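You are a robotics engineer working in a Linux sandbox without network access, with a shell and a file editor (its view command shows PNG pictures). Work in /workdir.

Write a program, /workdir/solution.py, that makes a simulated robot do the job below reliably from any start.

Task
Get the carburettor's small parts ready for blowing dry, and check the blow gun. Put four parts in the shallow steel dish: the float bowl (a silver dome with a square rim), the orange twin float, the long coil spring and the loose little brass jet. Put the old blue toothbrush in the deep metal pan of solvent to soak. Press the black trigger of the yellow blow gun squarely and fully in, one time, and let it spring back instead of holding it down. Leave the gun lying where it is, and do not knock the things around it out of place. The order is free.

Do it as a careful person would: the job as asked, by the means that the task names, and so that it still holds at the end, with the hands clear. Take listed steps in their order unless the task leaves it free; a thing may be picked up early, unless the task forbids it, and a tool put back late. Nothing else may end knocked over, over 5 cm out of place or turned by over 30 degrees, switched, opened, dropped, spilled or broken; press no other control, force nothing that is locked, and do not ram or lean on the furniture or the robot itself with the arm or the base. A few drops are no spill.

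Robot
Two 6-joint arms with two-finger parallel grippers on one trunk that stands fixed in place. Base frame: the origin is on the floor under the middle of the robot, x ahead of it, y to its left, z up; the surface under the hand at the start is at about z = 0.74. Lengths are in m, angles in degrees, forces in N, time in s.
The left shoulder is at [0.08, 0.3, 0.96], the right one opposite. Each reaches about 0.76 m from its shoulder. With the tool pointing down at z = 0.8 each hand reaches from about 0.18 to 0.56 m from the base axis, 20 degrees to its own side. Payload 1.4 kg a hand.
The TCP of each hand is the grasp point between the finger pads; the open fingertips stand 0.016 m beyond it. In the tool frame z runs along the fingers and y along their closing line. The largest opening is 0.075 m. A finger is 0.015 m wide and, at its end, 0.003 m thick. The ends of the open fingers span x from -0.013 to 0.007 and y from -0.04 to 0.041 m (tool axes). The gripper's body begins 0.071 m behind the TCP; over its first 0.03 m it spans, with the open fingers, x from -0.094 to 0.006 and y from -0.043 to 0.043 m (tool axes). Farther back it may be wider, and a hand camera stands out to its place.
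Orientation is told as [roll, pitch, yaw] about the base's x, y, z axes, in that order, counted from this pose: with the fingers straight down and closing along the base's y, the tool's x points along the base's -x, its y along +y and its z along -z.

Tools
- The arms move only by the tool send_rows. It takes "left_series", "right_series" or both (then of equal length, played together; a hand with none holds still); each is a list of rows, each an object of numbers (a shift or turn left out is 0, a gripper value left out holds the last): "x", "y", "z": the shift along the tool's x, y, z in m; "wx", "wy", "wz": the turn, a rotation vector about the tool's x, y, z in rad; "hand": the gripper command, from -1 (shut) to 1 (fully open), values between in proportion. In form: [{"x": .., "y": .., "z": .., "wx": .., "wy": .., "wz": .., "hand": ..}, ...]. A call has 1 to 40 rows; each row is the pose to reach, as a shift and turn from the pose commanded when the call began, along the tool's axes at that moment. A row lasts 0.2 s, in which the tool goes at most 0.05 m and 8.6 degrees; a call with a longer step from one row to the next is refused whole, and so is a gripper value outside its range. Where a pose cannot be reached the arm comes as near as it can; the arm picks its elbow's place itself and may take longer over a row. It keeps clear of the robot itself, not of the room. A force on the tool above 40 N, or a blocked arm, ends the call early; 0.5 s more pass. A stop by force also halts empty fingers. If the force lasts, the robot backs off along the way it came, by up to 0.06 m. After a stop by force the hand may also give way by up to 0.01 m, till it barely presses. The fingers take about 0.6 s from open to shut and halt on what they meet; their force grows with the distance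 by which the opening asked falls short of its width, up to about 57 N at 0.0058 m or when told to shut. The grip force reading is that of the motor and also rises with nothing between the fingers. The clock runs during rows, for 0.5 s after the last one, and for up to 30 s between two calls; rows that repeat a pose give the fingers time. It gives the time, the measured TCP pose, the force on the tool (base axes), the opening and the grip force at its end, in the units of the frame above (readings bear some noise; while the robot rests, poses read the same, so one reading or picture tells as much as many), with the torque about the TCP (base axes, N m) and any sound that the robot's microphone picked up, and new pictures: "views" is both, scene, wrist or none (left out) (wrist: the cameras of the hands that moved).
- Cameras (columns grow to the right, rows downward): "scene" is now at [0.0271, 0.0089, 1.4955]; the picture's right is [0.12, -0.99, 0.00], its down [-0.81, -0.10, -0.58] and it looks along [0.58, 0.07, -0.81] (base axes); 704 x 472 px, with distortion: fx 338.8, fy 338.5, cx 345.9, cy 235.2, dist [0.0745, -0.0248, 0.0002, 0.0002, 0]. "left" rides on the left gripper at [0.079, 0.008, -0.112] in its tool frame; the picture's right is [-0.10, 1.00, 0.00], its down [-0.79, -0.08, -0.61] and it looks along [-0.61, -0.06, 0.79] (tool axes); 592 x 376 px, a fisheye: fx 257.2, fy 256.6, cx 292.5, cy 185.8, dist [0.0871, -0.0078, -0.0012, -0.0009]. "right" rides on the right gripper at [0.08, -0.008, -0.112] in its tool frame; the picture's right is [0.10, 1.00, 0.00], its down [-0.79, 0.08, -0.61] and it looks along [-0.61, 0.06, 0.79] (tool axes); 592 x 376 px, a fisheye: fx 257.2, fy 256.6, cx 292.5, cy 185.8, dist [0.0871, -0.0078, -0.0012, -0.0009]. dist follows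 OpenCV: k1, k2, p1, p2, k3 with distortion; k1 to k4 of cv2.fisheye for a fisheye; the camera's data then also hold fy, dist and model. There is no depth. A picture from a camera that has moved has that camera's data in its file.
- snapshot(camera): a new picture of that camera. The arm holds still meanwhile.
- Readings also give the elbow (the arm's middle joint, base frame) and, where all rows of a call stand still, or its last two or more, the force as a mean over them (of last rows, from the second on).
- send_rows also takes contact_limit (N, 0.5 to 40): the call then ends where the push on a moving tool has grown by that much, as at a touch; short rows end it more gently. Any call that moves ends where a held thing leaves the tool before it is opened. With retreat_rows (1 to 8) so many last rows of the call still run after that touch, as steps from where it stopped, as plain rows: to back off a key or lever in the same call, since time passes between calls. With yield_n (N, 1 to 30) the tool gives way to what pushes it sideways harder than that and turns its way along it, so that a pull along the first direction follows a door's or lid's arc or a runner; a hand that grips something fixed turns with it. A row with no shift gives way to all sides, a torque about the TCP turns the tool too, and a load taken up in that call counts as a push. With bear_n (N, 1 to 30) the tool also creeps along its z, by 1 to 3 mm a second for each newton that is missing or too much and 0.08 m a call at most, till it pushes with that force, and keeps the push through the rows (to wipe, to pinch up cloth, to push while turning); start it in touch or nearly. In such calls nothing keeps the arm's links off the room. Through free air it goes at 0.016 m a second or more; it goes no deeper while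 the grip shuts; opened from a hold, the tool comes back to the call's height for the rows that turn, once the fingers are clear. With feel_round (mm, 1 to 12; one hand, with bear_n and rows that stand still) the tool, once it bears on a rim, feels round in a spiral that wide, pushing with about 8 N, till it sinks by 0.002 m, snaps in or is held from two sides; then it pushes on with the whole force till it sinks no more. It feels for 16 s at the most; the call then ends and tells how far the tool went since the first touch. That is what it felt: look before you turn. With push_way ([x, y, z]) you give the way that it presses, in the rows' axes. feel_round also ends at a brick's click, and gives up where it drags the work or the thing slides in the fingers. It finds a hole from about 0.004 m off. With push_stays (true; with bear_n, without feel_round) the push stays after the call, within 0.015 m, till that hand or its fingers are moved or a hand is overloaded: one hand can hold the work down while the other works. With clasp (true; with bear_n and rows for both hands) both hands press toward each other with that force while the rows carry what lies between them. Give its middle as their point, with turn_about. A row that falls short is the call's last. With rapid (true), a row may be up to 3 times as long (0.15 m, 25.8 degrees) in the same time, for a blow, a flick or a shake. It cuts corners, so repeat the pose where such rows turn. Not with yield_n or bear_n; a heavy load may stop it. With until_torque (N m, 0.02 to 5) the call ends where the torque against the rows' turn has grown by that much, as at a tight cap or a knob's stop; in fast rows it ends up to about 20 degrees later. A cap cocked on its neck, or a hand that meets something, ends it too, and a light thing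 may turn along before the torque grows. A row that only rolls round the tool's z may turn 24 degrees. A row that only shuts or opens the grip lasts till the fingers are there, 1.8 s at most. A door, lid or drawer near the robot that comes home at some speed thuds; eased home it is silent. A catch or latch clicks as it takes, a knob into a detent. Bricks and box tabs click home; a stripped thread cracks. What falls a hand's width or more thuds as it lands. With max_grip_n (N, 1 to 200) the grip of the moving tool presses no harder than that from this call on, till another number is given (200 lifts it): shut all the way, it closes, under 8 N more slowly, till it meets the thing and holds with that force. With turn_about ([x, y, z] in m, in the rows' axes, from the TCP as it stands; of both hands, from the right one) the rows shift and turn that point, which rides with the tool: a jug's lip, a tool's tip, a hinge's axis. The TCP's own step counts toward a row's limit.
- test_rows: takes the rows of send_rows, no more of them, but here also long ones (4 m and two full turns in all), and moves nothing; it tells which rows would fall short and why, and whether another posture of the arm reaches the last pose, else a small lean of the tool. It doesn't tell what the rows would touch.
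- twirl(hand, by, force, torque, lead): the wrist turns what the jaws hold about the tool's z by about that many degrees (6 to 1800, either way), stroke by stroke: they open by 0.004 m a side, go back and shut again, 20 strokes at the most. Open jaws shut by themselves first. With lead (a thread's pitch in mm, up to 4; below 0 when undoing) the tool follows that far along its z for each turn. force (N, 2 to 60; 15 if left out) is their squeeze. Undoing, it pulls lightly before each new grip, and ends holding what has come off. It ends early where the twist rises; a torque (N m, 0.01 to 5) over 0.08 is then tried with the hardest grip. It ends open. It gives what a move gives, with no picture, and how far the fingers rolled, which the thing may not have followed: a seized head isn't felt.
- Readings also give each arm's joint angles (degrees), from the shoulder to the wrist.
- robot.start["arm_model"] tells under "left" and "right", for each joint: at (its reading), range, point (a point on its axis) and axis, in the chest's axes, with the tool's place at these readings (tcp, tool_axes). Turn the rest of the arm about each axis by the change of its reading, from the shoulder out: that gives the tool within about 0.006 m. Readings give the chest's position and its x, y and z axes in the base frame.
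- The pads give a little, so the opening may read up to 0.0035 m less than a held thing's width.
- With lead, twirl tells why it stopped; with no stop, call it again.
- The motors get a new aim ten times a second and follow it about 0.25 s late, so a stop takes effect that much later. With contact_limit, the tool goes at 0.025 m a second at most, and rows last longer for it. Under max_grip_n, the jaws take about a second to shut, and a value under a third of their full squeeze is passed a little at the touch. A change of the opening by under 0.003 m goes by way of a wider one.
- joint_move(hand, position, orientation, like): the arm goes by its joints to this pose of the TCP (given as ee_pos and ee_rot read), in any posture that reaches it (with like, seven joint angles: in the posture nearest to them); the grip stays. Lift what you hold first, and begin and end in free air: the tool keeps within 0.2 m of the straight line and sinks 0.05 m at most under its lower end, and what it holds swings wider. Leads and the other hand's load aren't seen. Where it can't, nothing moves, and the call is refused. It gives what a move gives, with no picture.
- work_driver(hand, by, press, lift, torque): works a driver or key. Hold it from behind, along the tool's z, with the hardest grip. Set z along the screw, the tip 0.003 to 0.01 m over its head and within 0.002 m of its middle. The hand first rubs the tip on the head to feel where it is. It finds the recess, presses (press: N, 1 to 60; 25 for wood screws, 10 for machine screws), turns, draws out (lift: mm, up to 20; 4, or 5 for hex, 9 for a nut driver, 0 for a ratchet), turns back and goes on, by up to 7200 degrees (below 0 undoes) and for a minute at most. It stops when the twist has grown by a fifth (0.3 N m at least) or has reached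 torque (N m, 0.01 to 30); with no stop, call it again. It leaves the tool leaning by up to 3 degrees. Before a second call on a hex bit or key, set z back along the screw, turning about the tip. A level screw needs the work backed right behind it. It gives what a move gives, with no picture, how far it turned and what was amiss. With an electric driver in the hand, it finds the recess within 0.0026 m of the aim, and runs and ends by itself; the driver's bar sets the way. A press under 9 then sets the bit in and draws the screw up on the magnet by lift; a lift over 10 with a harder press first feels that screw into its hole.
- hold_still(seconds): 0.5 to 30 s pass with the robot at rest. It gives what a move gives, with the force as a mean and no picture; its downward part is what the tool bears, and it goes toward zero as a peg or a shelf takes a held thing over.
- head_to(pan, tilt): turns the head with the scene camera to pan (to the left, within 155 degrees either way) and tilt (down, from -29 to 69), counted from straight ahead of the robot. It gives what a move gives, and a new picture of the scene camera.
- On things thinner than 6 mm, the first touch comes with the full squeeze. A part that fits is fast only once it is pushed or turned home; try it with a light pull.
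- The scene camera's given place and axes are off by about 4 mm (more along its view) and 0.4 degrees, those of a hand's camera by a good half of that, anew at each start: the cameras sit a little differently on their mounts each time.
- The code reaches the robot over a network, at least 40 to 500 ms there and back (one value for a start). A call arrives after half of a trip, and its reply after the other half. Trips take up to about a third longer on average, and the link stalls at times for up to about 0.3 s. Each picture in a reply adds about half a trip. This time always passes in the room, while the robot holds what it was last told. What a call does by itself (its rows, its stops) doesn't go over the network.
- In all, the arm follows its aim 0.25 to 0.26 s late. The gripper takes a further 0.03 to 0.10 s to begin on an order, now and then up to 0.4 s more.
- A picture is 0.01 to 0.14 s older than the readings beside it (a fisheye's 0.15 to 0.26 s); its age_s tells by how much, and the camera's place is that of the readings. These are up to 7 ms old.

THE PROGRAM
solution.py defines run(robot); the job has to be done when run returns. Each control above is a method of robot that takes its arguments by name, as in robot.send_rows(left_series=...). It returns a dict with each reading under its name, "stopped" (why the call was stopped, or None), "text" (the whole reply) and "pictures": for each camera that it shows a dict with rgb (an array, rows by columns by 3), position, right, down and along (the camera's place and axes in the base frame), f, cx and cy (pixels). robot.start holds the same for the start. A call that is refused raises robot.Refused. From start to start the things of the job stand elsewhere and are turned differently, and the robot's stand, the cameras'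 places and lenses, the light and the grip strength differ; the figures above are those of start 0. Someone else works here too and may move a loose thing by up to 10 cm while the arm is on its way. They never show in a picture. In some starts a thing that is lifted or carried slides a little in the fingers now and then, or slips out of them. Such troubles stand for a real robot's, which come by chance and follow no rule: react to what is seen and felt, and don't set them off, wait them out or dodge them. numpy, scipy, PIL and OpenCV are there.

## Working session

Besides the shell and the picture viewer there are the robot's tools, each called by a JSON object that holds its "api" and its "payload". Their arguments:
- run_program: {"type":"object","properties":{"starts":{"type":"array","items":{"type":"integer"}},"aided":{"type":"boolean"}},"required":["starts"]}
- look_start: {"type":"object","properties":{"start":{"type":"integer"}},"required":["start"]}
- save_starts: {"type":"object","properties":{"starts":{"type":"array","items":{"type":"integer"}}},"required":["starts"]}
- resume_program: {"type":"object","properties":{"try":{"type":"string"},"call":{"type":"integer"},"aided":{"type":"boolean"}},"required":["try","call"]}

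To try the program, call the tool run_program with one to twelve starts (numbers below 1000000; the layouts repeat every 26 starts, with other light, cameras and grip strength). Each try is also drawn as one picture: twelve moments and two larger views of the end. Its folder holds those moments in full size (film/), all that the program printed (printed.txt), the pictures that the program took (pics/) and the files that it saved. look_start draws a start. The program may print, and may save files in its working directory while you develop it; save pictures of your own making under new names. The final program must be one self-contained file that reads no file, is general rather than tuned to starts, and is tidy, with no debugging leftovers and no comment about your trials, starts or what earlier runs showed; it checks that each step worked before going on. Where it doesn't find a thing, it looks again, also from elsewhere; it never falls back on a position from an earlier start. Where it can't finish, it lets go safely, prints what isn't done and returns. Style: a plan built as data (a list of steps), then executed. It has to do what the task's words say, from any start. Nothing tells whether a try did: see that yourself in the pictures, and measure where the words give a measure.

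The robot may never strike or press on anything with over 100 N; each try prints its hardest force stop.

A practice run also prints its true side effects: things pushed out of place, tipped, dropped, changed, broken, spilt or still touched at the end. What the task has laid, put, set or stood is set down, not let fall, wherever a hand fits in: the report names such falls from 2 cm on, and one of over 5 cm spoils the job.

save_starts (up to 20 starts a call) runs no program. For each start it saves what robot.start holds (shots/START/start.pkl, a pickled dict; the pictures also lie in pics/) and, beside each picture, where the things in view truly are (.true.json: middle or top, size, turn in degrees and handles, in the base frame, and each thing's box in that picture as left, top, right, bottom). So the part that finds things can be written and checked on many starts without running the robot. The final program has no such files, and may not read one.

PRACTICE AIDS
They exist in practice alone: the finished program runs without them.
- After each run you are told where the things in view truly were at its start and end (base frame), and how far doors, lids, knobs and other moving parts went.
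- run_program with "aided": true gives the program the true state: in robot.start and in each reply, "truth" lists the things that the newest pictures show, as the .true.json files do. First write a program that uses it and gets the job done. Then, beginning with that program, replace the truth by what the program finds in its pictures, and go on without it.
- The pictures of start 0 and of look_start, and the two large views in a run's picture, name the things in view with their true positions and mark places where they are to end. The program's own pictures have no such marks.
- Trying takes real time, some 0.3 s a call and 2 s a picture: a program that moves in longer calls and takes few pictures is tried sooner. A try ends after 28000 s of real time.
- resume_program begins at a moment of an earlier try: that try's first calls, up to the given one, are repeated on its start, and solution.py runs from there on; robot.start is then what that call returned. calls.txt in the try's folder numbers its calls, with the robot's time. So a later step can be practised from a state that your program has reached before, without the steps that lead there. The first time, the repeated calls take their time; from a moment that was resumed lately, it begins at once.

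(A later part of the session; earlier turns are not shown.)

```bash
cd /workdir; wc -l src/*.py; cat src/e_find.py
```

```text
  143 src/a_base.py
  190 src/b_view.py
  284 src/c_plan.py
  167 src/d_arm.py
  198 src/e_find.py
  272 src/f_job.py
 1254 total
from c_plan import *

# ---------------------------------------------------------------- finding things

@dataclass
class Looks:
    """How a thing is told from the bench."""
    colour: object  # from brightness, yellowness and redness beyond the bench's: 1 on the thing, 0 off it
    outline: float  # the outline's share of the score
    level: float  # the height at which the thing is looked for
    symmetry: int  # degrees after which it looks the same again
    least: float  # the lowest score that counts
    least_in_dish: float = None
    thin: float = None  # if given, patches of the colour that are wider do not count
    coloured: int = None  # so many of the first blocks have the colour, else all


import os
PP=eval(os.environ.get('PP','[0,0,0,3]'))
LOOKS = {
    "pan": Looks(lambda b, y, r: -10 * r, 0.9, 0.101, 0, 0.4),
    "dish": Looks(lambda b, y, r: -4 * (y + r), 0.75, 0.041, 0, 0.32),
    "bottle": Looks(lambda b, y, r: -2.5 * (y + r + 0.6), 0.1, 0.193, 0, 0.35),
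    "gun": Looks(lambda b, y, r: 3.3 * (y - 0.2), 0.3, 0.012, 360, 0.45, coloured=2),
    "brush": Looks(lambda b, y, r: -PP[0] * (y - PP[1] * r + PP[2]), PP[3], 0.005, 360, 0.44, coloured=1),
    "bowl": Looks(lambda b, y, r: 0.25 * b - 2 * y - 5 * r, 0.6, 0.003, 90, 0.32, 0.24),
    "float": Looks(lambda b, y, r: 3 * (y + 0.2 * b + 0.5 * r - 0.2), 0.3, 0.009, 360, 0.42, 0.3),
    "jet": Looks(lambda b, y, r: 6 * np.minimum(y - 0.5 * r + 0.1 * b, 0.4), 0.3, 0.003, 360, 0.42, 0.34, thin=0.011),
    "spring": Looks(lambda b, y, r: -3 * (y + r - 0.2 * b), 0.22, 0.008, 180, 0.27, 0.2),
}
WORK_LOW, WORK_HIGH = np.array([0.17, -0.5]), np.array([0.96, 0.46])
NEAR = 0.14
# Scores as shares of the least: enough for a thing where it is expected, for a hint, and for a find from afar.
EXPECTED, HINT, SURE = 0.55, 0.7, 1.3


def ring(radius, height):
    return about(2, np.linspace(0, 2 * np.pi, 60)) @ [radius, 0, height]


def bodies(name):
    """A thing's convex pieces as points in its own axes."""
    if name in TUBS:
        floor, rim, height = TUBS[name]
        return [np.vstack([ring(floor, 0), ring(rim, height)])]
    pieces = []
    for block in BLOCKS[name]:
        bevel = min(block.top - block.bottom, 2 * block.width, 2 * block.length) / 4
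        pieces.append(np.vstack([block_points(block, (block.bottom + bevel, block.top - bevel)),
                                 block_points(block, (block.bottom, block.top), bevel)]))
    return pieces


def shapes(name):
    """The pieces by which a thing is known: a vessel by its rim, the bottle by its cap."""
    if name in TUBS:
        return [ring(0.018 if name == "bottle" else TUBS[name][1], LOOKS[name].level)]
    return bodies(name)


def tones_of(view):
    """Brightness, yellowness and redness."""
    red, green, blue = np.moveaxis(np.log(blur(view.rgb, 0.6) + 8), 2, 0)
    return np.dstack([(red + green + blue) / 3, green - blue, red - green])


def directions(dx, dy):
    """The lie of an edge as two channels that do not tell its bright side from its dark one."""
    return np.dstack([dx * dx - dy * dy, 2 * dx * dy]) / (dx * dx + dy * dy + 1e-12)[..., None]


class Search:
    """The search for one kind of thing in one view, drawn as from above and without the other things."""

    def __init__(self, view, name, others, foot=0.0):
        self.view, self.name, self.foot, self.looks = view, name, foot, LOOKS[name]
        self.level, self.pieces = foot + self.looks.level, shapes(name)
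        self.yaws = np.radians(np.arange(0, max(self.looks.symmetry, 1), 10 if name in ("brush", "spring") else 15))
        tones = tones_of(view)
        self.slopes = np.dstack(np.gradient(tones[..., 0] + (name in ("gun", "float", "jet")) * tones[..., 1])[::-1])
        bench = grid(WORK_LOW, WORK_HIGH, 0.01)
        usual = sample(np.dstack([tones, np.linalg.norm(self.slopes, axis=2)]), view.pixels(bench))[view.shows(bench)]
        usual = np.median(usual, axis=0) if len(usual) else np.ones(4, np.float32)
        self.tones, self.faint = tones - usual[:3], (1.5 if foot else 2.5) * usual[3]
        self.free = np.ones_like(view.mask)
        for other in others:
            for piece in bodies(other.name):
                blot(self.free, view.pixels(carry(other.pose, piece)), 2)

    def hulls(self, xy, yaw):
        """The thing's pieces as they would show at this place, counted from it."""
        lying = Thing(self.name, xy, yaw, self.foot).pose
        return [self.view.onto(carry(lying, piece), self.level) - xy for piece in self.pieces]

    def stencils(self, hulls, step, half):
        """The thing's coloured part, a band round that, its outline and the outline's lie."""
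        whole, coloured = np.zeros((2, 2 * half + 1, 2 * half + 1), np.uint8)
        for canvas, some in ((whole, hulls), (coloured, hulls[:self.looks.coloured])):
            for hull in some:
                cv2.fillConvexPoly(canvas, cv2.convexHull(np.int32(16 * (hull[:, ::-1] / step + half))), 1, shift=4)
        band = (cv2.distanceTransform(1 - coloured, cv2.DIST_L2, 3) < 0.0065 / step) & (coloured == 0)
        breadth = 0.002 if self.name == "pan" else 0.0007
        dx, dy = np.gradient(blur(np.float32(whole), max(breadth / step, 0.7)))
        line = np.hypot(dx, dy)
        return np.float32(coloured), np.float32(band), line, directions(dx, dy) * line[..., None]

    def scores(self, low, high, step, yaws):
        """Places between low and high, and how well the thing fits each with each of these turns."""
        middle = self.view.eye[:2] if (high - low).max() > 3 * NEAR else (low + high) / 2
        hulls = [self.hulls(middle, yaw) for yaw in yaws]
        half = int(min(max(np.abs(np.vstack(some)).max() for some in hulls) + 0.008, 0.12) / step)
        points = grid(low - half * step, high + half * step, step, self.level)
        pixels, seen = self.view.pixels(points), np.float32(self.view.shows(points))
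        slopes, free = sample(self.slopes, pixels), seen * sample(self.free, pixels)
        steepness = free * (slopes ** 2).sum(2)
        sharpness = steepness / (steepness + self.faint ** 2)
        lies = np.float32(directions(*((np.gradient(pixels, axis=k) * slopes).sum(2) for k in (0, 1))))
        edges = lies * sharpness[..., None]
        colour = free * self.colour_sign(pixels, sharpness, step)
        signs = [colour] * len(yaws)
        if self.name == "spring":
            signs = (0.2 * colour + coils for coils in self.coil_signs(steepness, lies, step, yaws))
        least_counted = 0.35 if self.name in TUBS else 0.6

        def mean(image, stencil, weight):
            # What is out of sight counts against a fit only a little, unless it is most of the thing.
            total = weight.sum() + 1e-6
            counted = 0.2 + 0.8 * cv2.matchTemplate(seen, weight, cv2.TM_CCORR) / total
            return cv2.matchTemplate(image, stencil, cv2.TM_CCORR) / (total * np.maximum(counted, least_counted))

        scores = []
        for some, sign in zip(hulls, signs):
            inside, band, line, lie = self.stencils(some, step, half)
            scores.append((1 - self.looks.outline) * (mean(sign, inside, inside) - mean(sign, band, band))
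                          + self.looks.outline * mean(edges, lie, line))
        least = self.looks.least_in_dish if self.foot else self.looks.least
        return points[half:-half, half:-half, :2], np.array(scores) / least

    def colour_sign(self, pixels, sharpness, step):
        sign = self.looks.colour(*np.moveaxis(sample(self.tones, pixels), 2, 0))
        if self.looks.thin:
            disc = cv2.getStructuringElement(cv2.MORPH_ELLIPSE, (round(self.looks.thin / step) | 1,) * 2)
            sign = cv2.morphologyEx(sign, cv2.MORPH_TOPHAT, disc)
        if self.name == "bowl":
            # The casting is full of ribs and bosses, unlike a sheen or the dish's floor.
            sign = np.minimum(sign, 1) * np.minimum(2 * blur(sharpness, 0.003 / step), 1) ** 2
        return np.clip(sign, 0, 1)

    def coil_signs(self, steepness, lies, step, yaws):
        """A spring shows by its coils: edges that cross its length."""
        steepness, lies = (blur(image, 0.0012 / step) for image in (steepness, lies * steepness[..., None]))
        for yaw in yaws:
            coils = (steepness + lies @ np.float32([np.cos(2 * yaw), np.sin(2 * yaw)])) / 2
            yield coils / (0.75 * coils + 0.25 * steepness + self.faint ** 2)

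    def refined(self, xy, yaws):
        """The best fit of the thing within two centimetres of this place."""
        for reach, step, spread in ((0.018, 0.0015, 0.2), (0.005, 0.001, 0.05), (0.003, 0.0006, 0)):
            places, scores = self.scores(xy - reach, xy + reach, step, yaws if self.looks.symmetry else [0])
            k, i, j = np.unravel_index(scores.argmax(), scores.shape)
            xy, yaw = places[i, j], yaws[k] * bool(self.looks.symmetry)
            yaws = yaw + np.linspace(-spread, spread, 7)
        return Thing(self.name, xy, yaw, self.foot, scores.max())

    def candidates(self, low, high, radius=np.inf):
        """The best few fits between low and high and within the radius of their middle, the best first."""
        places, scores = self.scores(low, high, 0.002, self.yaws)
        scores = scores.max(0) * (np.linalg.norm(places - (low + high) / 2, axis=2) < radius)
        peaks = (scores == cv2.dilate(scores, np.ones((21, 21)))) & (scores > 0.2)
        found = [self.refined(xy, self.yaws) for xy in places[peaks][np.argsort(-scores[peaks])[:4]]]
        return sorted(found, key=attrgetter("score"), reverse=True)


def find(view, old, others, dish=None):
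    """The thing as the view shows it near its old place, or else None; it is also sought in a given dish."""
    search = Search(view, old.name, [other for other in others if not old.holds(other)])
    found = search.candidates(old.xy - NEAR, old.xy + NEAR)
    if dish:
        floor, rim, _ = TUBS["dish"]
        within = Search(view, old.name, [other for other in others if other is not dish], DISH_FLOOR)
        found += [thing for thing in within.candidates(dish.xy - floor, dish.xy + floor, floor)
                  if np.linalg.norm(carry(thing.pose, thing_points(old.name))[:, :2] - dish.xy, axis=1).max() < rim]
        search = within if old.foot else search
    best = max((thing for thing in found if thing.score > 1), key=attrgetter("score"), default=None)
    if old.score or search.foot:
        same = search.refined(old.xy, old.yaw + np.linspace(-0.3, 0.3, 5))
        if same.score > max(EXPECTED, 0.8 * best.score if best else 0):
            return same
    return best


def brush_soaks(view, pan):
    """Whether the brush's blue handle shows inside the pan's rim."""
    _, rim, height = TUBS["pan"]
    points = grid(pan.xy - rim, pan.xy + rim, 0.002, height)
    inside = np.linalg.norm(points[..., :2] - pan.xy, axis=2) < rim - 0.005
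    yellowness = sample(tones_of(view), view.pixels(points))[inside, 1]
    return (yellowness < np.percentile(yellowness, 20) - 0.11).sum() > 12
```

```bash
cd /workdir; cat src/f_job.py
```

```text
from d_arm import *
from e_find import *

# ---------------------------------------------------------------- the job

PARKED = np.radians([-36, -6, 105, 78, 90, 0])
SEARCH_SPOTS = [np.array([x, side * y]) for y, x, side in product((0.13, 0.33), (0.25, 0.38, 0.52, 0.68), (-1, 1))]


class Job:
    """What the robot knows of the bench, and the skills of which the plan is made."""

    def __init__(self, robot):
        self.robot = robot
        self.arms = [Arm(robot, side) for side in SIGN]
        self.bench = None
        self.things = {}
        self.odd_grips = set()

    def others(self, but=None):
        return [thing for thing in self.things.values() if thing.name != but]

    def park(self, but=None):
        for arm in self.arms:
            if arm is not but and np.abs(arm.joints - PARKED).max() > 0.1:
                arm.travel(arm.poses_at(PARKED), self.others())

    # Looking

    def overview(self):
        """A picture from the head, with the hands and forearms masked."""
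        view = View(self.robot.snapshot(camera="scene")["pictures"]["scene"])
        for arm in self.arms:
            forearm = np.linspace(carry(arm.tool, -HAND[None])[0], arm.reply[f"{arm.side}_elbow"], 8)
            for point, radius in zip([*carry(arm.tool, arm.balls[:, :3]), *forearm], [*arm.balls[:, 3], *[0.04] * 8]):
                margin = view.focal[0] * (radius + 0.01) / np.linalg.norm(point - view.eye)
                blot(view.mask, view.pixels(point[None]), int(margin))
        return view

    def hints(self, view, name):
        """Where a head picture suggests that a thing lies; the spring's coils are too fine for it."""
        found = Search(view, name, self.others(name)).candidates(WORK_LOW, WORK_HIGH) if name != "spring" else []
        return [thing for thing in found if thing.score > HINT]

    def survey(self):
        """Map the bench with the head camera, and find the things; the hands seek the small ones."""
        self.park()
        self.robot.head_to(pan=0, tilt=60)
        view = self.overview()
        self.bench = BenchMap(view)
        unsure = {}
        for name in LOOKS:
            hints = self.hints(view, name)
            if hints and hints[0].score > SURE:
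                self.things[name] = hints[0]
            elif name != "bottle":
                unsure[name] = hints
        for name, hints in unsure.items():
            self.scour(name, hints)

    def seek(self, guess, heading=0.0, dish=None):
        """Hold a hand's camera over a thing's guessed place, and tell whether it is found near there."""
        stands = [(*lookout(arm, guess.xy, heading, self.others()), arm) for arm in self.arms]
        _, goal, arm = min(stands, key=itemgetter(0))
        if goal is None:
            return False
        self.park(but=arm)
        arm.travel(goal, self.others())
        arm.open(WIDEST)
        found = find(arm.look(self.bench), guess, self.others(guess.name), dish)
        if found:
            self.note(found)
        return bool(found)

    def scour(self, name, hints):
        """Seek a thing at the hints, and then all over the bench."""
        return any(self.seek(Thing(name, xy)) for xy in [*(hint.xy for hint in hints), *SEARCH_SPOTS])

    def locate(self, name):
        """Give a thing as it lies; if that is not known, look near its last place first."""
        old, dish, pan = map(self.things.get, (name, "dish", "pan"))
        if old and old.score:
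            return old
        if old and name == "brush" and pan.holds(old, NEAR):
            self.park()
            if brush_soaks(self.overview(), pan):
                self.things[name] = Thing(name, pan.xy, score=SURE)
                return self.things[name]
        if old and name in BLOCKS:
            dish = dish if LOOKS[name].least_in_dish and dish.holds(old, 0.05) else None
            if any(self.seek(old, heading, dish) for heading in (0, 1.2, -1.2)):
                return self.things[name]
        self.park()
        hints = self.hints(self.overview(), name)
        if hints and name in TUBS and hints[0].score > 1:
            self.note(hints[0])
        elif not self.scour(name, hints):
            raise Trouble(f"the {name} is not to be seen")
        return self.things[name]

    def note(self, new):
        """Remember where a thing lies now; what it holds has moved with it."""
        old = self.things.get(new.name, new)
        for inside in filter(old.holds, self.others(new.name)):
            inside.xy = inside.xy + new.xy - old.xy
        self.things[new.name] = new

    def recheck(self, view, name):
        """Find a thing again in a new picture, and tell whether it lies about as was thought."""
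        old = self.things[name]
        new = find(view, old, self.others(name))
        self.note(new or replace(old, score=0))
        if not new:
            raise Trouble(f"the {name} is not where it was")
        return np.linalg.norm(new.xy - old.xy) < 0.012 and abs(new.yaw - old.yaw) < 0.2

    # Handling

    def best_grip(self, name, destination):
        return best_grip(self.arms, self.things[name], self.others(name), destination(name))

    def approach(self, name, destination):
        """Bring open fingers down round a thing, with a look at each stage."""
        for _ in range(5):
            _, arm, grip = self.best_grip(name, destination)
            if not grip:
                self.things[name].score = 0
                raise Trouble(f"no hand can take the {name} as it lies")
            self.park(but=arm)
            arm.travel(shifted(self.things[name].pose @ grip.taking, HOVER * UP), self.others())
            arm.open(WIDEST)
            if not self.recheck(arm.look(self.bench), name):
                continue
            arm.open(grip.opening)
            arm.move(shifted(self.things[name].pose @ grip.taking, 0.025 * UP))
            if self.recheck(arm.look(self.bench), name):
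                arm.descend(self.things[name].pose @ grip.taking)
                return arm, grip
            arm.rise(0.03)
        raise Trouble(f"the {name} does not stay in one place")

    def transfer(self, name, destination, vessel=None):
        """Pick a thing up and set it down at the foot of the way that destination(name)(arm, grip) gives."""
        arm, grip = self.approach(name, destination)
        del self.things[name]
        try:
            arm.close(grip)
            if not grip.width / 2 < arm.width < grip.width + 0.006 and name not in self.odd_grips:
                self.odd_grips.add(name)
                arm.open(grip.opening)
                raise Trouble(f"the {name} sits oddly in the fingers")
            arm.rise(0.04)
            self.set_down(arm, self.bring_over(arm, destination, vessel), DISH_FLOOR * (vessel == "dish"))
        finally:
            self.things.setdefault(name, grip.thing_at(arm.tool))

    def bring_over(self, arm, destination, vessel):
        """Carry the load to the top of its way down, and give that way for the vessel as it stands then."""
        for _ in range(4):
            way = destination(arm.grip.name)(arm, arm.grip)[1]
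            if way is None:
                break
            arm.travel(way[-1], self.others())
            view = arm.look(self.bench)
            if not vessel:
                return way
            before = self.things[vessel].xy
            if self.recheck(view if vessel == "dish" else self.overview(), vessel):
                return shifted(way, [*(self.things[vessel].xy - before), 0])
        raise Trouble(f"there is no way to set the {arm.grip.name} down")

    def set_down(self, arm, way, foot=0.0):
        """From the top of a way, lower the load, let it go and come up again."""
        grip = arm.grip
        arm.move(*way[-2:0:-1])
        arm.move(shifted(way[0], 0.011 * UP))
        arm.move(way[0], to_touch=True)
        self.things[grip.name] = grip.thing_at(way[0], foot)
        arm.open(arm.width + RELEASE)
        arm.move(*way[1:])

    def into_dish(self, name):
        others = self.others(name)
        return partial(way_into_dish, *dish_places(name, self.things["dish"], others), others)

    def into_pan(self, name):
        return partial(way_into_pan, self.things["pan"], self.others(name))

    def lay_handier(self, name, destination, bearable):
        """If a thing lies awkwardly for its way, first lay it down where it is easier to take."""
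        direct = self.best_grip(name, destination)[0]
        if direct > bearable:
            others = self.others(name)
            places = regrip_places(self.arms, self.things[name], others, destination(name), self.bench.is_bare)
            onto_bench = partial(way_onto_bench, *places, others)
            if self.best_grip(name, lambda _: onto_bench)[0] < direct - 1:
                self.transfer(name, lambda _: onto_bench)
                self.locate(name)

    def put(self, name, vessel):
        """Put a thing in a vessel, and see that it lies there."""
        destination, bearable = {"dish": (self.into_dish, 18), "pan": (self.into_pan, 6)}[vessel]
        if not self.locate(vessel).holds(self.locate(name)):
            self.lay_handier(name, destination, bearable)
            self.transfer(name, destination, vessel)
        if not self.locate(vessel).holds(self.locate(name)):
            raise Trouble(f"the {name} is not in the {vessel}")

    def press_trigger(self, name):
        """Squeeze the trigger against the handle, so that the gun stays put, and let go in the same call."""
        self.locate(name)
        arm, _ = self.approach(name, lambda _: lambda arm, grip: (0, None))
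        with suppress(Trouble):
            arm.send([jaws(0.06), jaws(0.036), jaws(0.036), jaws(WIDEST)], max_grip_n=30)
        if "click" not in arm.reply["text"]:
            raise Trouble("the trigger did not click")

    def free_hands(self):
        """Put back what a hand still holds, and lift the hands off the bench."""
        for arm in self.arms:
            if arm.grip:
                way = shifted(arm.taken_at, np.outer([0, 0.022, 0.045], UP))
                arm.travel(way[-1], self.others(arm.grip.name))
                self.set_down(arm, way)
            if arm.tool[2, 3] < BENCH + 0.05:
                arm.open(arm.width + 0.02)
                arm.rise(HOVER)


@dataclass
class Step:
    text: str
    skill: object
    things: tuple = ()


PLAN = [
    Step("look the bench over", Job.survey),
    Step("press the blow gun's trigger once", Job.press_trigger, ("gun",)),
    Step("put the toothbrush in the solvent", Job.put, ("brush", "pan")),
    Step("put the float bowl in the dish", Job.put, ("bowl", "dish")),
    Step("put the twin float in the dish", Job.put, ("float", "dish")),
    Step("put the spring in the dish", Job.put, ("spring", "dish")),
    Step("put the jet in the dish", Job.put, ("jet", "dish")),
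    Step("take the hands clear", Job.park),
]
AFTER_EACH_ATTEMPT = Step("free the hands", Job.free_hands)
ATTEMPTS = 6


def attempt(job, step):
    try:
        step.skill(job, *step.things)
    except (Trouble, job.robot.Refused) as trouble:
        print(f"While trying to {step.text}: {trouble}.")
        return False
    return True


def carry_out(job, step):
    for _ in range(ATTEMPTS):
        done = attempt(job, step)
        any(attempt(job, AFTER_EACH_ATTEMPT) for _ in range(ATTEMPTS))
        if done:
            return True
    return False


def run(robot):
    job = Job(robot)
    undone = [step.text for step in PLAN if not carry_out(job, step)]
    print(f"Not done: {'; '.join(undone)}." if undone else "All done.")
```

```bash
cd /workdir; cat src/a_base.py src/b_view.py
```

```text
"""Put the carburettor's parts in the dish, soak the toothbrush and test the blow gun.

The head camera gives a map of the bench. Each hand picture is matched to the bench's grain in
that map, which tells where the hand truly is. Things are found by colour and outline, and grips
are chosen among many by reach and clearance. The job itself is the list PLAN at the end.
Lengths are in m; angles are in rad unless they are said to be degrees.
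"""
from collections import namedtuple
from contextlib import suppress
from dataclasses import dataclass, replace
from functools import cache, partial
from itertools import product
from operator import attrgetter, itemgetter

import cv2
import numpy as np
from scipy.optimize import least_squares
from scipy.spatial.transform import Rotation

BENCH = 0.74
STAND_FRONT, STAND_TOP = 0.166, 0.852
UP = np.array([0.0, 0.0, 1.0])
DOWN = np.diag([-1.0, 1.0, -1.0])
SIGN = {"left": 1.0, "right": -1.0}
WIDEST = 0.075

# Things as they lie, as blocks in their own axes; length and width are counted from the middle.
Block = namedtuple("Block", "x y length width top bottom turn", defaults=(0, 0))
BLOCKS = {
    "bowl": [Block(0, 0, 0.0285, 0.0285, 0.003), Block(0, 0, 0.025, 0.025, 0.024),
             Block(0, 0, 0.013, 0.013, 0.038)],
    "float": [Block(0, 0.0143, 0.014, 0.0062, 0.017), Block(0, -0.0143, 0.014, 0.0062, 0.017),
              Block(0.0135, 0, 0.002, 0.013, 0.0105, 0.007), Block(0.018, 0, 0.0035, 0.0055, 0.012, 0.006)],
    "spring": [Block(0, 0, 0.036, 0.007, 0.015)],
    "jet": [Block(0.0045, 0, 0.0095, 0.0024, 0.006), Block(-0.009, 0, 0.0045, 0.0036, 0.007)],
    "brush": [Block(-0.036, 0, 0.035, 0.007, 0.009), Block(-0.083, 0, 0.012, 0.007, 0.009),
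              Block(0.03, 0, 0.03, 0.0035, 0.009), Block(0.078, 0, 0.017, 0.006, 0.016)],
    "gun": [Block(0, 0, 0.048, 0.0125, 0.021), Block(0.045, -0.0215, 0.034, 0.0105, 0.021, turn=-1.29),
            Block(0.011, -0.0383, 0.03, 0.0027, 0.017, 0.003, 0.09),
            Block(0.0655, -0.094, 0.041, 0.002, 0.013, 0.008, -1.29), Block(-0.06, 0, 0.012, 0.006, 0.016, 0.004)],
}
# Round vessels: radius at the floor, radius at the rim, height.
TUBS = {"dish": (0.065, 0.073, 0.041), "pan": (0.086, 0.098, 0.101), "bottle": (0.036, 0.036, 0.195)}
DISH_FLOOR = 0.014


class Trouble(Exception):
    """A step has not worked and may be tried again."""


# ---------------------------------------------------------------- poses

def about(axis, angle):
    """Rotation matrices about the x, y or z axis (0, 1, 2)."""
    angle = np.asarray(angle, float)
    i, j = (axis + 1) % 3, (axis + 2) % 3
    m = np.zeros(angle.shape + (3, 3))
    m[..., axis, axis] = 1
    m[..., i, i] = m[..., j, j] = np.cos(angle)
    m[..., j, i], m[..., i, j] = np.sin(angle), -np.sin(angle)
    return m


def turn(vector):
    return Rotation.from_rotvec(vector).as_matrix()


def turn_of(matrix):
    return Rotation.from_matrix(matrix).as_rotvec()


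def pose(place, axes):
    """4 x 4 poses from places and rotation matrices."""
    place = np.asarray(place, float)
    m = np.zeros(np.broadcast_shapes(place.shape[:-1], axes.shape[:-2]) + (4, 4))
    m[..., :3, :3], m[..., :3, 3], m[..., 3, 3] = axes, place, 1
    return m


def shifted(poses, shift):
    return pose(poses[..., :3, 3] + shift, poses[..., :3, :3])


def carry(poses, points):
    """Points given in the axes of each pose, in the outer axes."""
    return points @ np.swapaxes(poses[..., :3, :3], -1, -2) + poses[..., None, :3, 3]


def facing(yaw, lean):
    """Tool axes with a level closing line; with a lean over 0 the fingers point ahead."""
    return about(2, yaw) @ about(1, -np.asarray(lean)) @ DOWN


def combinations(*values):
    return [v.ravel() for v in np.meshgrid(*values, indexing="ij")]


@dataclass
class Thing:
    """A thing's place, turn and height over the bench; with a score of 0 they are only a guess."""
    name: str
    xy: np.ndarray
    yaw: float = 0.0
    foot: float = 0.0
    score: float = 0.0

    @property
    def pose(self):
        return pose([*self.xy, BENCH + self.foot], about(2, self.yaw))

    def holds(self, other, margin=0.0):
        """Whether this is a vessel with the other thing's middle inside its rim."""
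        return self.name in TUBS and np.linalg.norm(other.xy - self.xy) < TUBS[self.name][1] + margin

    def distance(self, points):
        """How far points are from the thing's surface."""
        x, y, z = np.moveaxis((points - self.pose[:3, 3]) @ about(2, self.yaw), -1, 0)
        if self.name in TUBS:
            floor, rim, height = TUBS[self.name]
            r, flare = np.hypot(x, y) - floor, rim - floor
            t = np.clip((r * flare + z * height) / (flare ** 2 + height ** 2), 0, 1)
            return np.hypot(r - t * flare, z - t * height) - 0.002
        least = np.inf
        for bx, by, length, width, height, _, angle in BLOCKS[self.name]:
            c, s = np.cos(angle), np.sin(angle)
            a = np.abs(c * (x - bx) + s * (y - by)) - length
            b = np.abs(c * (y - by) - s * (x - bx)) - width
            outside = np.sqrt(sum(np.maximum(d, 0) ** 2 for d in (a, b, z - height)))
            least = np.minimum(least, outside + np.minimum(np.maximum(np.maximum(a, b), z - height), 0))
        return least


def block_points(block, heights, inset=0.0, spacing=1.0):
    """Points round a block's sides at these heights."""
    halves = block.length - inset, block.width - inset
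    a, b, z = combinations(*(np.linspace(-h, h, int(2 * h / spacing) + 2) for h in halves), heights)
    rim = (np.abs(a) == halves[0]) | (np.abs(b) == halves[1])
    return np.column_stack([a, b, z])[rim] @ about(2, block.turn).T + [block.x, block.y, 0]


@cache
def thing_points(name):
    return np.vstack([block_points(block, (0, block.top), spacing=0.009) for block in BLOCKS[name]])
from a_base import *

# ---------------------------------------------------------------- pictures

def blur(image, sigma):
    return cv2.GaussianBlur(image, (0, 0), sigma)


def masked_blur(image, mask, sigma):
    weight = mask.astype(np.float32)
    total = blur(weight, sigma) + 1e-4
    if image.ndim == 3:
        weight, total = weight[..., None], total[..., None]
    return blur(image * weight, sigma) / total


def sample(image, pixels):
    pixels = pixels.astype(np.float32)
    return cv2.remap(image, pixels[..., 0], pixels[..., 1], cv2.INTER_LINEAR)


def blot(mask, pixels, margin):
    """Clear the mask over the hull of these pixels and a margin round it."""
    hull = cv2.convexHull(np.round(pixels).astype(np.int32))
    cv2.fillConvexPoly(mask, hull, 0)
    cv2.polylines(mask, [hull], True, 0, 2 * margin)


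def grid(low, high, step, height=0.0):
    """Points of a level plane at this height over the bench; rows run along x, columns along y."""
    x, y = np.meshgrid(*(np.arange(a, b + step / 2, step) for a, b in zip(low, high)), indexing="ij")
    return np.dstack([x, y, np.full_like(x, BENCH + height)])


class View:
    """A picture with its lens, its camera's pose, and a mask of the pixels that show the room."""

    def __init__(self, picture):
        self.rgb = np.asarray(picture["rgb"], np.float32)
        axes = np.column_stack([picture["right"], picture["down"], picture["along"]])
        self.pose = pose(picture["position"], turn(turn_of(axes)))
        self.focal = np.array([picture["f"], picture.get("fy", picture["f"])])
        self.centre = np.array([picture["cx"], picture["cy"]])
        self.fisheye = picture.get("model") == "fisheye"
        self.dist = np.asarray(picture.get("dist", np.zeros(5)), float)
        v, u = np.indices(self.rgb.shape[:2])
        in_circle = np.hypot(u - self.centre[0], v - self.centre[1]) < 1.2 * self.focal[0]
        self.mask = (in_circle | (not self.fisheye)).astype(np.float32)
        self.matched = False

    @property
    def eye(self):
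        return self.pose[:3, 3]

    def pixels(self, points, camera=None):
        camera = self.pose if camera is None else camera
        q, k = (points - camera[:3, 3]) @ camera[:3, :3], self.dist
        r = np.hypot(q[..., 0], q[..., 1]) + 1e-12
        if self.fisheye:
            t = np.arctan2(r, q[..., 2])
            scale = np.polyval([k[3], k[2], k[1], k[0], 1], np.minimum(t * t, 2))
        else:
            t = r / np.maximum(q[..., 2], 1e-3)
            scale = np.polyval([k[4], k[1], k[0], 1], np.minimum(t * t, 3))
        return np.clip(q[..., :2] * (t * scale / r)[..., None] * self.focal + self.centre, -9999, 9999)

    def shows(self, points):
        """Which points are in the picture, sharp enough, and not behind the hand or the robot's stand."""
        rays = points - self.eye
        pixel_size = (rays ** 2).sum(-1) / np.maximum(-rays[..., 2], 1e-3) / self.focal[0]
        past_stand = np.minimum(points[..., 0], self.onto(points, STAND_TOP - BENCH)[..., 0]) > STAND_FRONT + 0.004
        return (sample(self.mask, self.pixels(points)) > 0.99) & (pixel_size < 0.009) & past_stand

    def onto(self, points, height):
        """Where points appear on the level plane at this height over the bench."""
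        rays = points - self.eye
        return self.eye[:2] + rays[..., :2] * (BENCH + height - self.eye[2]) / np.minimum(rays[..., 2:], -0.01)


class BenchMap:
    """The bench's grain as the head camera sees it; hand pictures are matched to it."""
    LOW, HIGH, STEP, PATCH = (0.13, -0.7), (1.05, 0.7), 0.002, 12

    def __init__(self, view):
        self.points = grid(self.LOW, self.HIGH, self.STEP)
        self.grain = self.grain_of(view)[0]
        logs = sample(np.log(view.rgb + 8), view.pixels(self.points))
        marks = np.linalg.norm(blur(logs, 1.5) - blur(logs, 10), axis=2) > 0.5
        self.bare = cv2.dilate(marks.astype(np.uint8), np.ones((25, 25))) == 0

    def is_bare(self, points):
        return sample(self.bare.astype(np.float32), ((points[..., :2] - self.LOW) / self.STEP)[..., ::-1]) > 0.5

    def grain_of(self, view):
        logs = np.log(blur(view.rgb, 0.7) + 8)
        flat = sample(np.dstack([logs.mean(2), 1.5 * (logs[..., 0] - logs[..., 2])]), view.pixels(self.points))
        seen = view.shows(self.points)
        grain = masked_blur(flat, seen, 1) - masked_blur(flat, seen, 5)
        strength = np.sqrt(masked_blur((grain ** 2).sum(2), seen, 3) + 0.015 ** 2)
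        return grain * (seen / strength)[..., None], seen

    def pairs(self, view, reach):
        """Patches from all over the picture: where the view puts them, and where the map has them."""
        grain, seen = self.grain_of(view)
        h, size = self.PATCH, 2 * self.PATCH + 1
        padded = cv2.copyMakeBorder(self.grain, reach, reach, reach, reach, cv2.BORDER_CONSTANT)
        corners = 5 * np.argwhere(cv2.blur(seen.astype(np.float32), (size, size))[h:-h:5, h:-h:5] > 0.8)
        tiles = view.pixels(self.points[corners[:, 0] + h, corners[:, 1] + h]) // 16
        found = []
        for i, j in corners[np.unique(tiles, axis=0, return_index=True)[1]]:
            fit = cv2.matchTemplate(padded[i:i + size + 2 * reach, j:j + size + 2 * reach],
                                    grain[i:i + size, j:j + size], cv2.TM_CCORR_NORMED)
            _, peak, _, (b, a) = cv2.minMaxLoc(fit)
            if peak > 0.4 and 0 < a < 2 * reach and 0 < b < 2 * reach:
                before, after = fit[[a - 1, a], [b, b - 1]], fit[[a + 1, a], [b, b + 1]]
                shift = (before - after) / (before + after - 2 * peak - 1e-6) / 2 + [a - reach, b - reach]
                found.append(self.points[i + h, j + h] + [[0, 0, 0], [*shift * self.STEP, 0]])
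        return np.swapaxes(np.reshape(found, (-1, 2, 3)), 0, 1)

    def match(self, view, pivot):
        """Correct the view's pose, mostly by a turn about the pivot, and tell whether that worked."""
        first = view.pose
        for reaches in ((12, 4), (45, 12, 4)):
            view.matched = all(self.refine(view, pivot, reach) for reach in reaches)
            if view.matched:
                break
            view.pose = first
        return view.matched

    def refine(self, view, pivot, reach):
        """Give the view the pose on which most patches agree, and tell whether enough do."""
        seen, mapped = self.pairs(view, reach)
        if len(seen) < 20:
            return False
        noise = np.hypot(0.8, 0.0008 * view.focal[0] / np.linalg.norm(seen - view.eye, axis=1))[:, None]
        pixels = view.pixels(seen)

        def camera(change):
            return pose(pivot + 0.004 * change[:3], turn(0.03 * change[3:])) @ shifted(view.pose, -pivot)

        def misses(change):
            return (pixels - view.pixels(mapped, camera(change))) / noise

        def solve(weights, miss):
            normal = np.einsum("...n,nia,nib->...ab", weights, slopes, slopes, optimize=True) + np.eye(6)
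            return np.linalg.solve(normal, (weights @ np.einsum("nia,ni->na", slopes, miss))[..., None])[..., 0]

        miss = misses(np.zeros(6))
        slopes = np.dstack([(miss - misses(0.01 * unit)) / 0.01 for unit in np.eye(6)])
        fours = np.argsort(np.random.default_rng(0).random((400, len(seen)))) < 4
        guesses = solve(4.0 * fours, miss)
        left = np.linalg.norm(miss[..., None] - slopes @ guesses.T, axis=1)
        change = guesses[np.minimum(left, 4).sum(0).argmin()]
        for scale in (4, 3, 2, 1.5, 1.5):
            miss = misses(change)
            change = change + solve(1 / (1 + (miss ** 2).sum(1) / scale ** 2) ** 2, miss)
        agreed = (np.linalg.norm(misses(change), axis=1) < 2).sum()
        view.pose = camera(change)
        return agreed >= (max(25, 0.45 * len(seen)) if reach < 10 else max(12, 0.15 * len(seen)))


def finger_edges():
    """Points on the outline of the open fingers in tool axes, and each a step along that outline."""
    z = np.linspace(0.011, -0.04, 18)
    knots = [-0.012, -0.006, 0, 0.01, 0.02, 0.03, 0.04]
    back = np.interp(-z, knots, [0.0038, 0.0045, 0.0055, 0.0075, 0.0113, 0.0154, 0.02])
    lines = []
    for side in (-1, 1):
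        lines += [np.column_stack([0 * z + 0.006, side * (WIDEST / 2 + back), z])[::side],
                  np.column_stack([0.95 * z - 0.0212, side * (WIDEST / 2 + 0.0013 - 0.06 * z), z])[::-side]]
    return np.vstack([line[:-1] for line in lines]), np.vstack([line[1:] for line in lines])


def fit_mount(views, mount):
    """The hand camera's pose in tool axes, shifted so that the open fingers fit their outline."""
    start, end = finger_edges()
    along = views[0].pixels(end, mount) - views[0].pixels(start, mount)
    across = 1.3 * along[:, ::-1] * [1, -1] / np.linalg.norm(along, axis=1)[:, None]
    best = np.zeros(3)
    for step in (0.001, 0.00025):
        shifts = best + np.column_stack(combinations(*[np.arange(-7, 8) * step] * 3))
        pixels = views[0].pixels((start + end) / 2 - shifts[:, None], mount)
        fit = -len(views) * (shifts ** 2).sum(1) / 0.004 ** 2
        for view in views:
            logs = np.log(blur(view.rgb, 0.8) + 8)
            warm = 2 * logs[..., 0] - logs[..., 2]
            fit = fit + np.tanh(sample(warm, pixels + across) - sample(warm, pixels - across)).sum(1)
        best = shifts[fit.argmax()]
    return shifted(mount, best)
```

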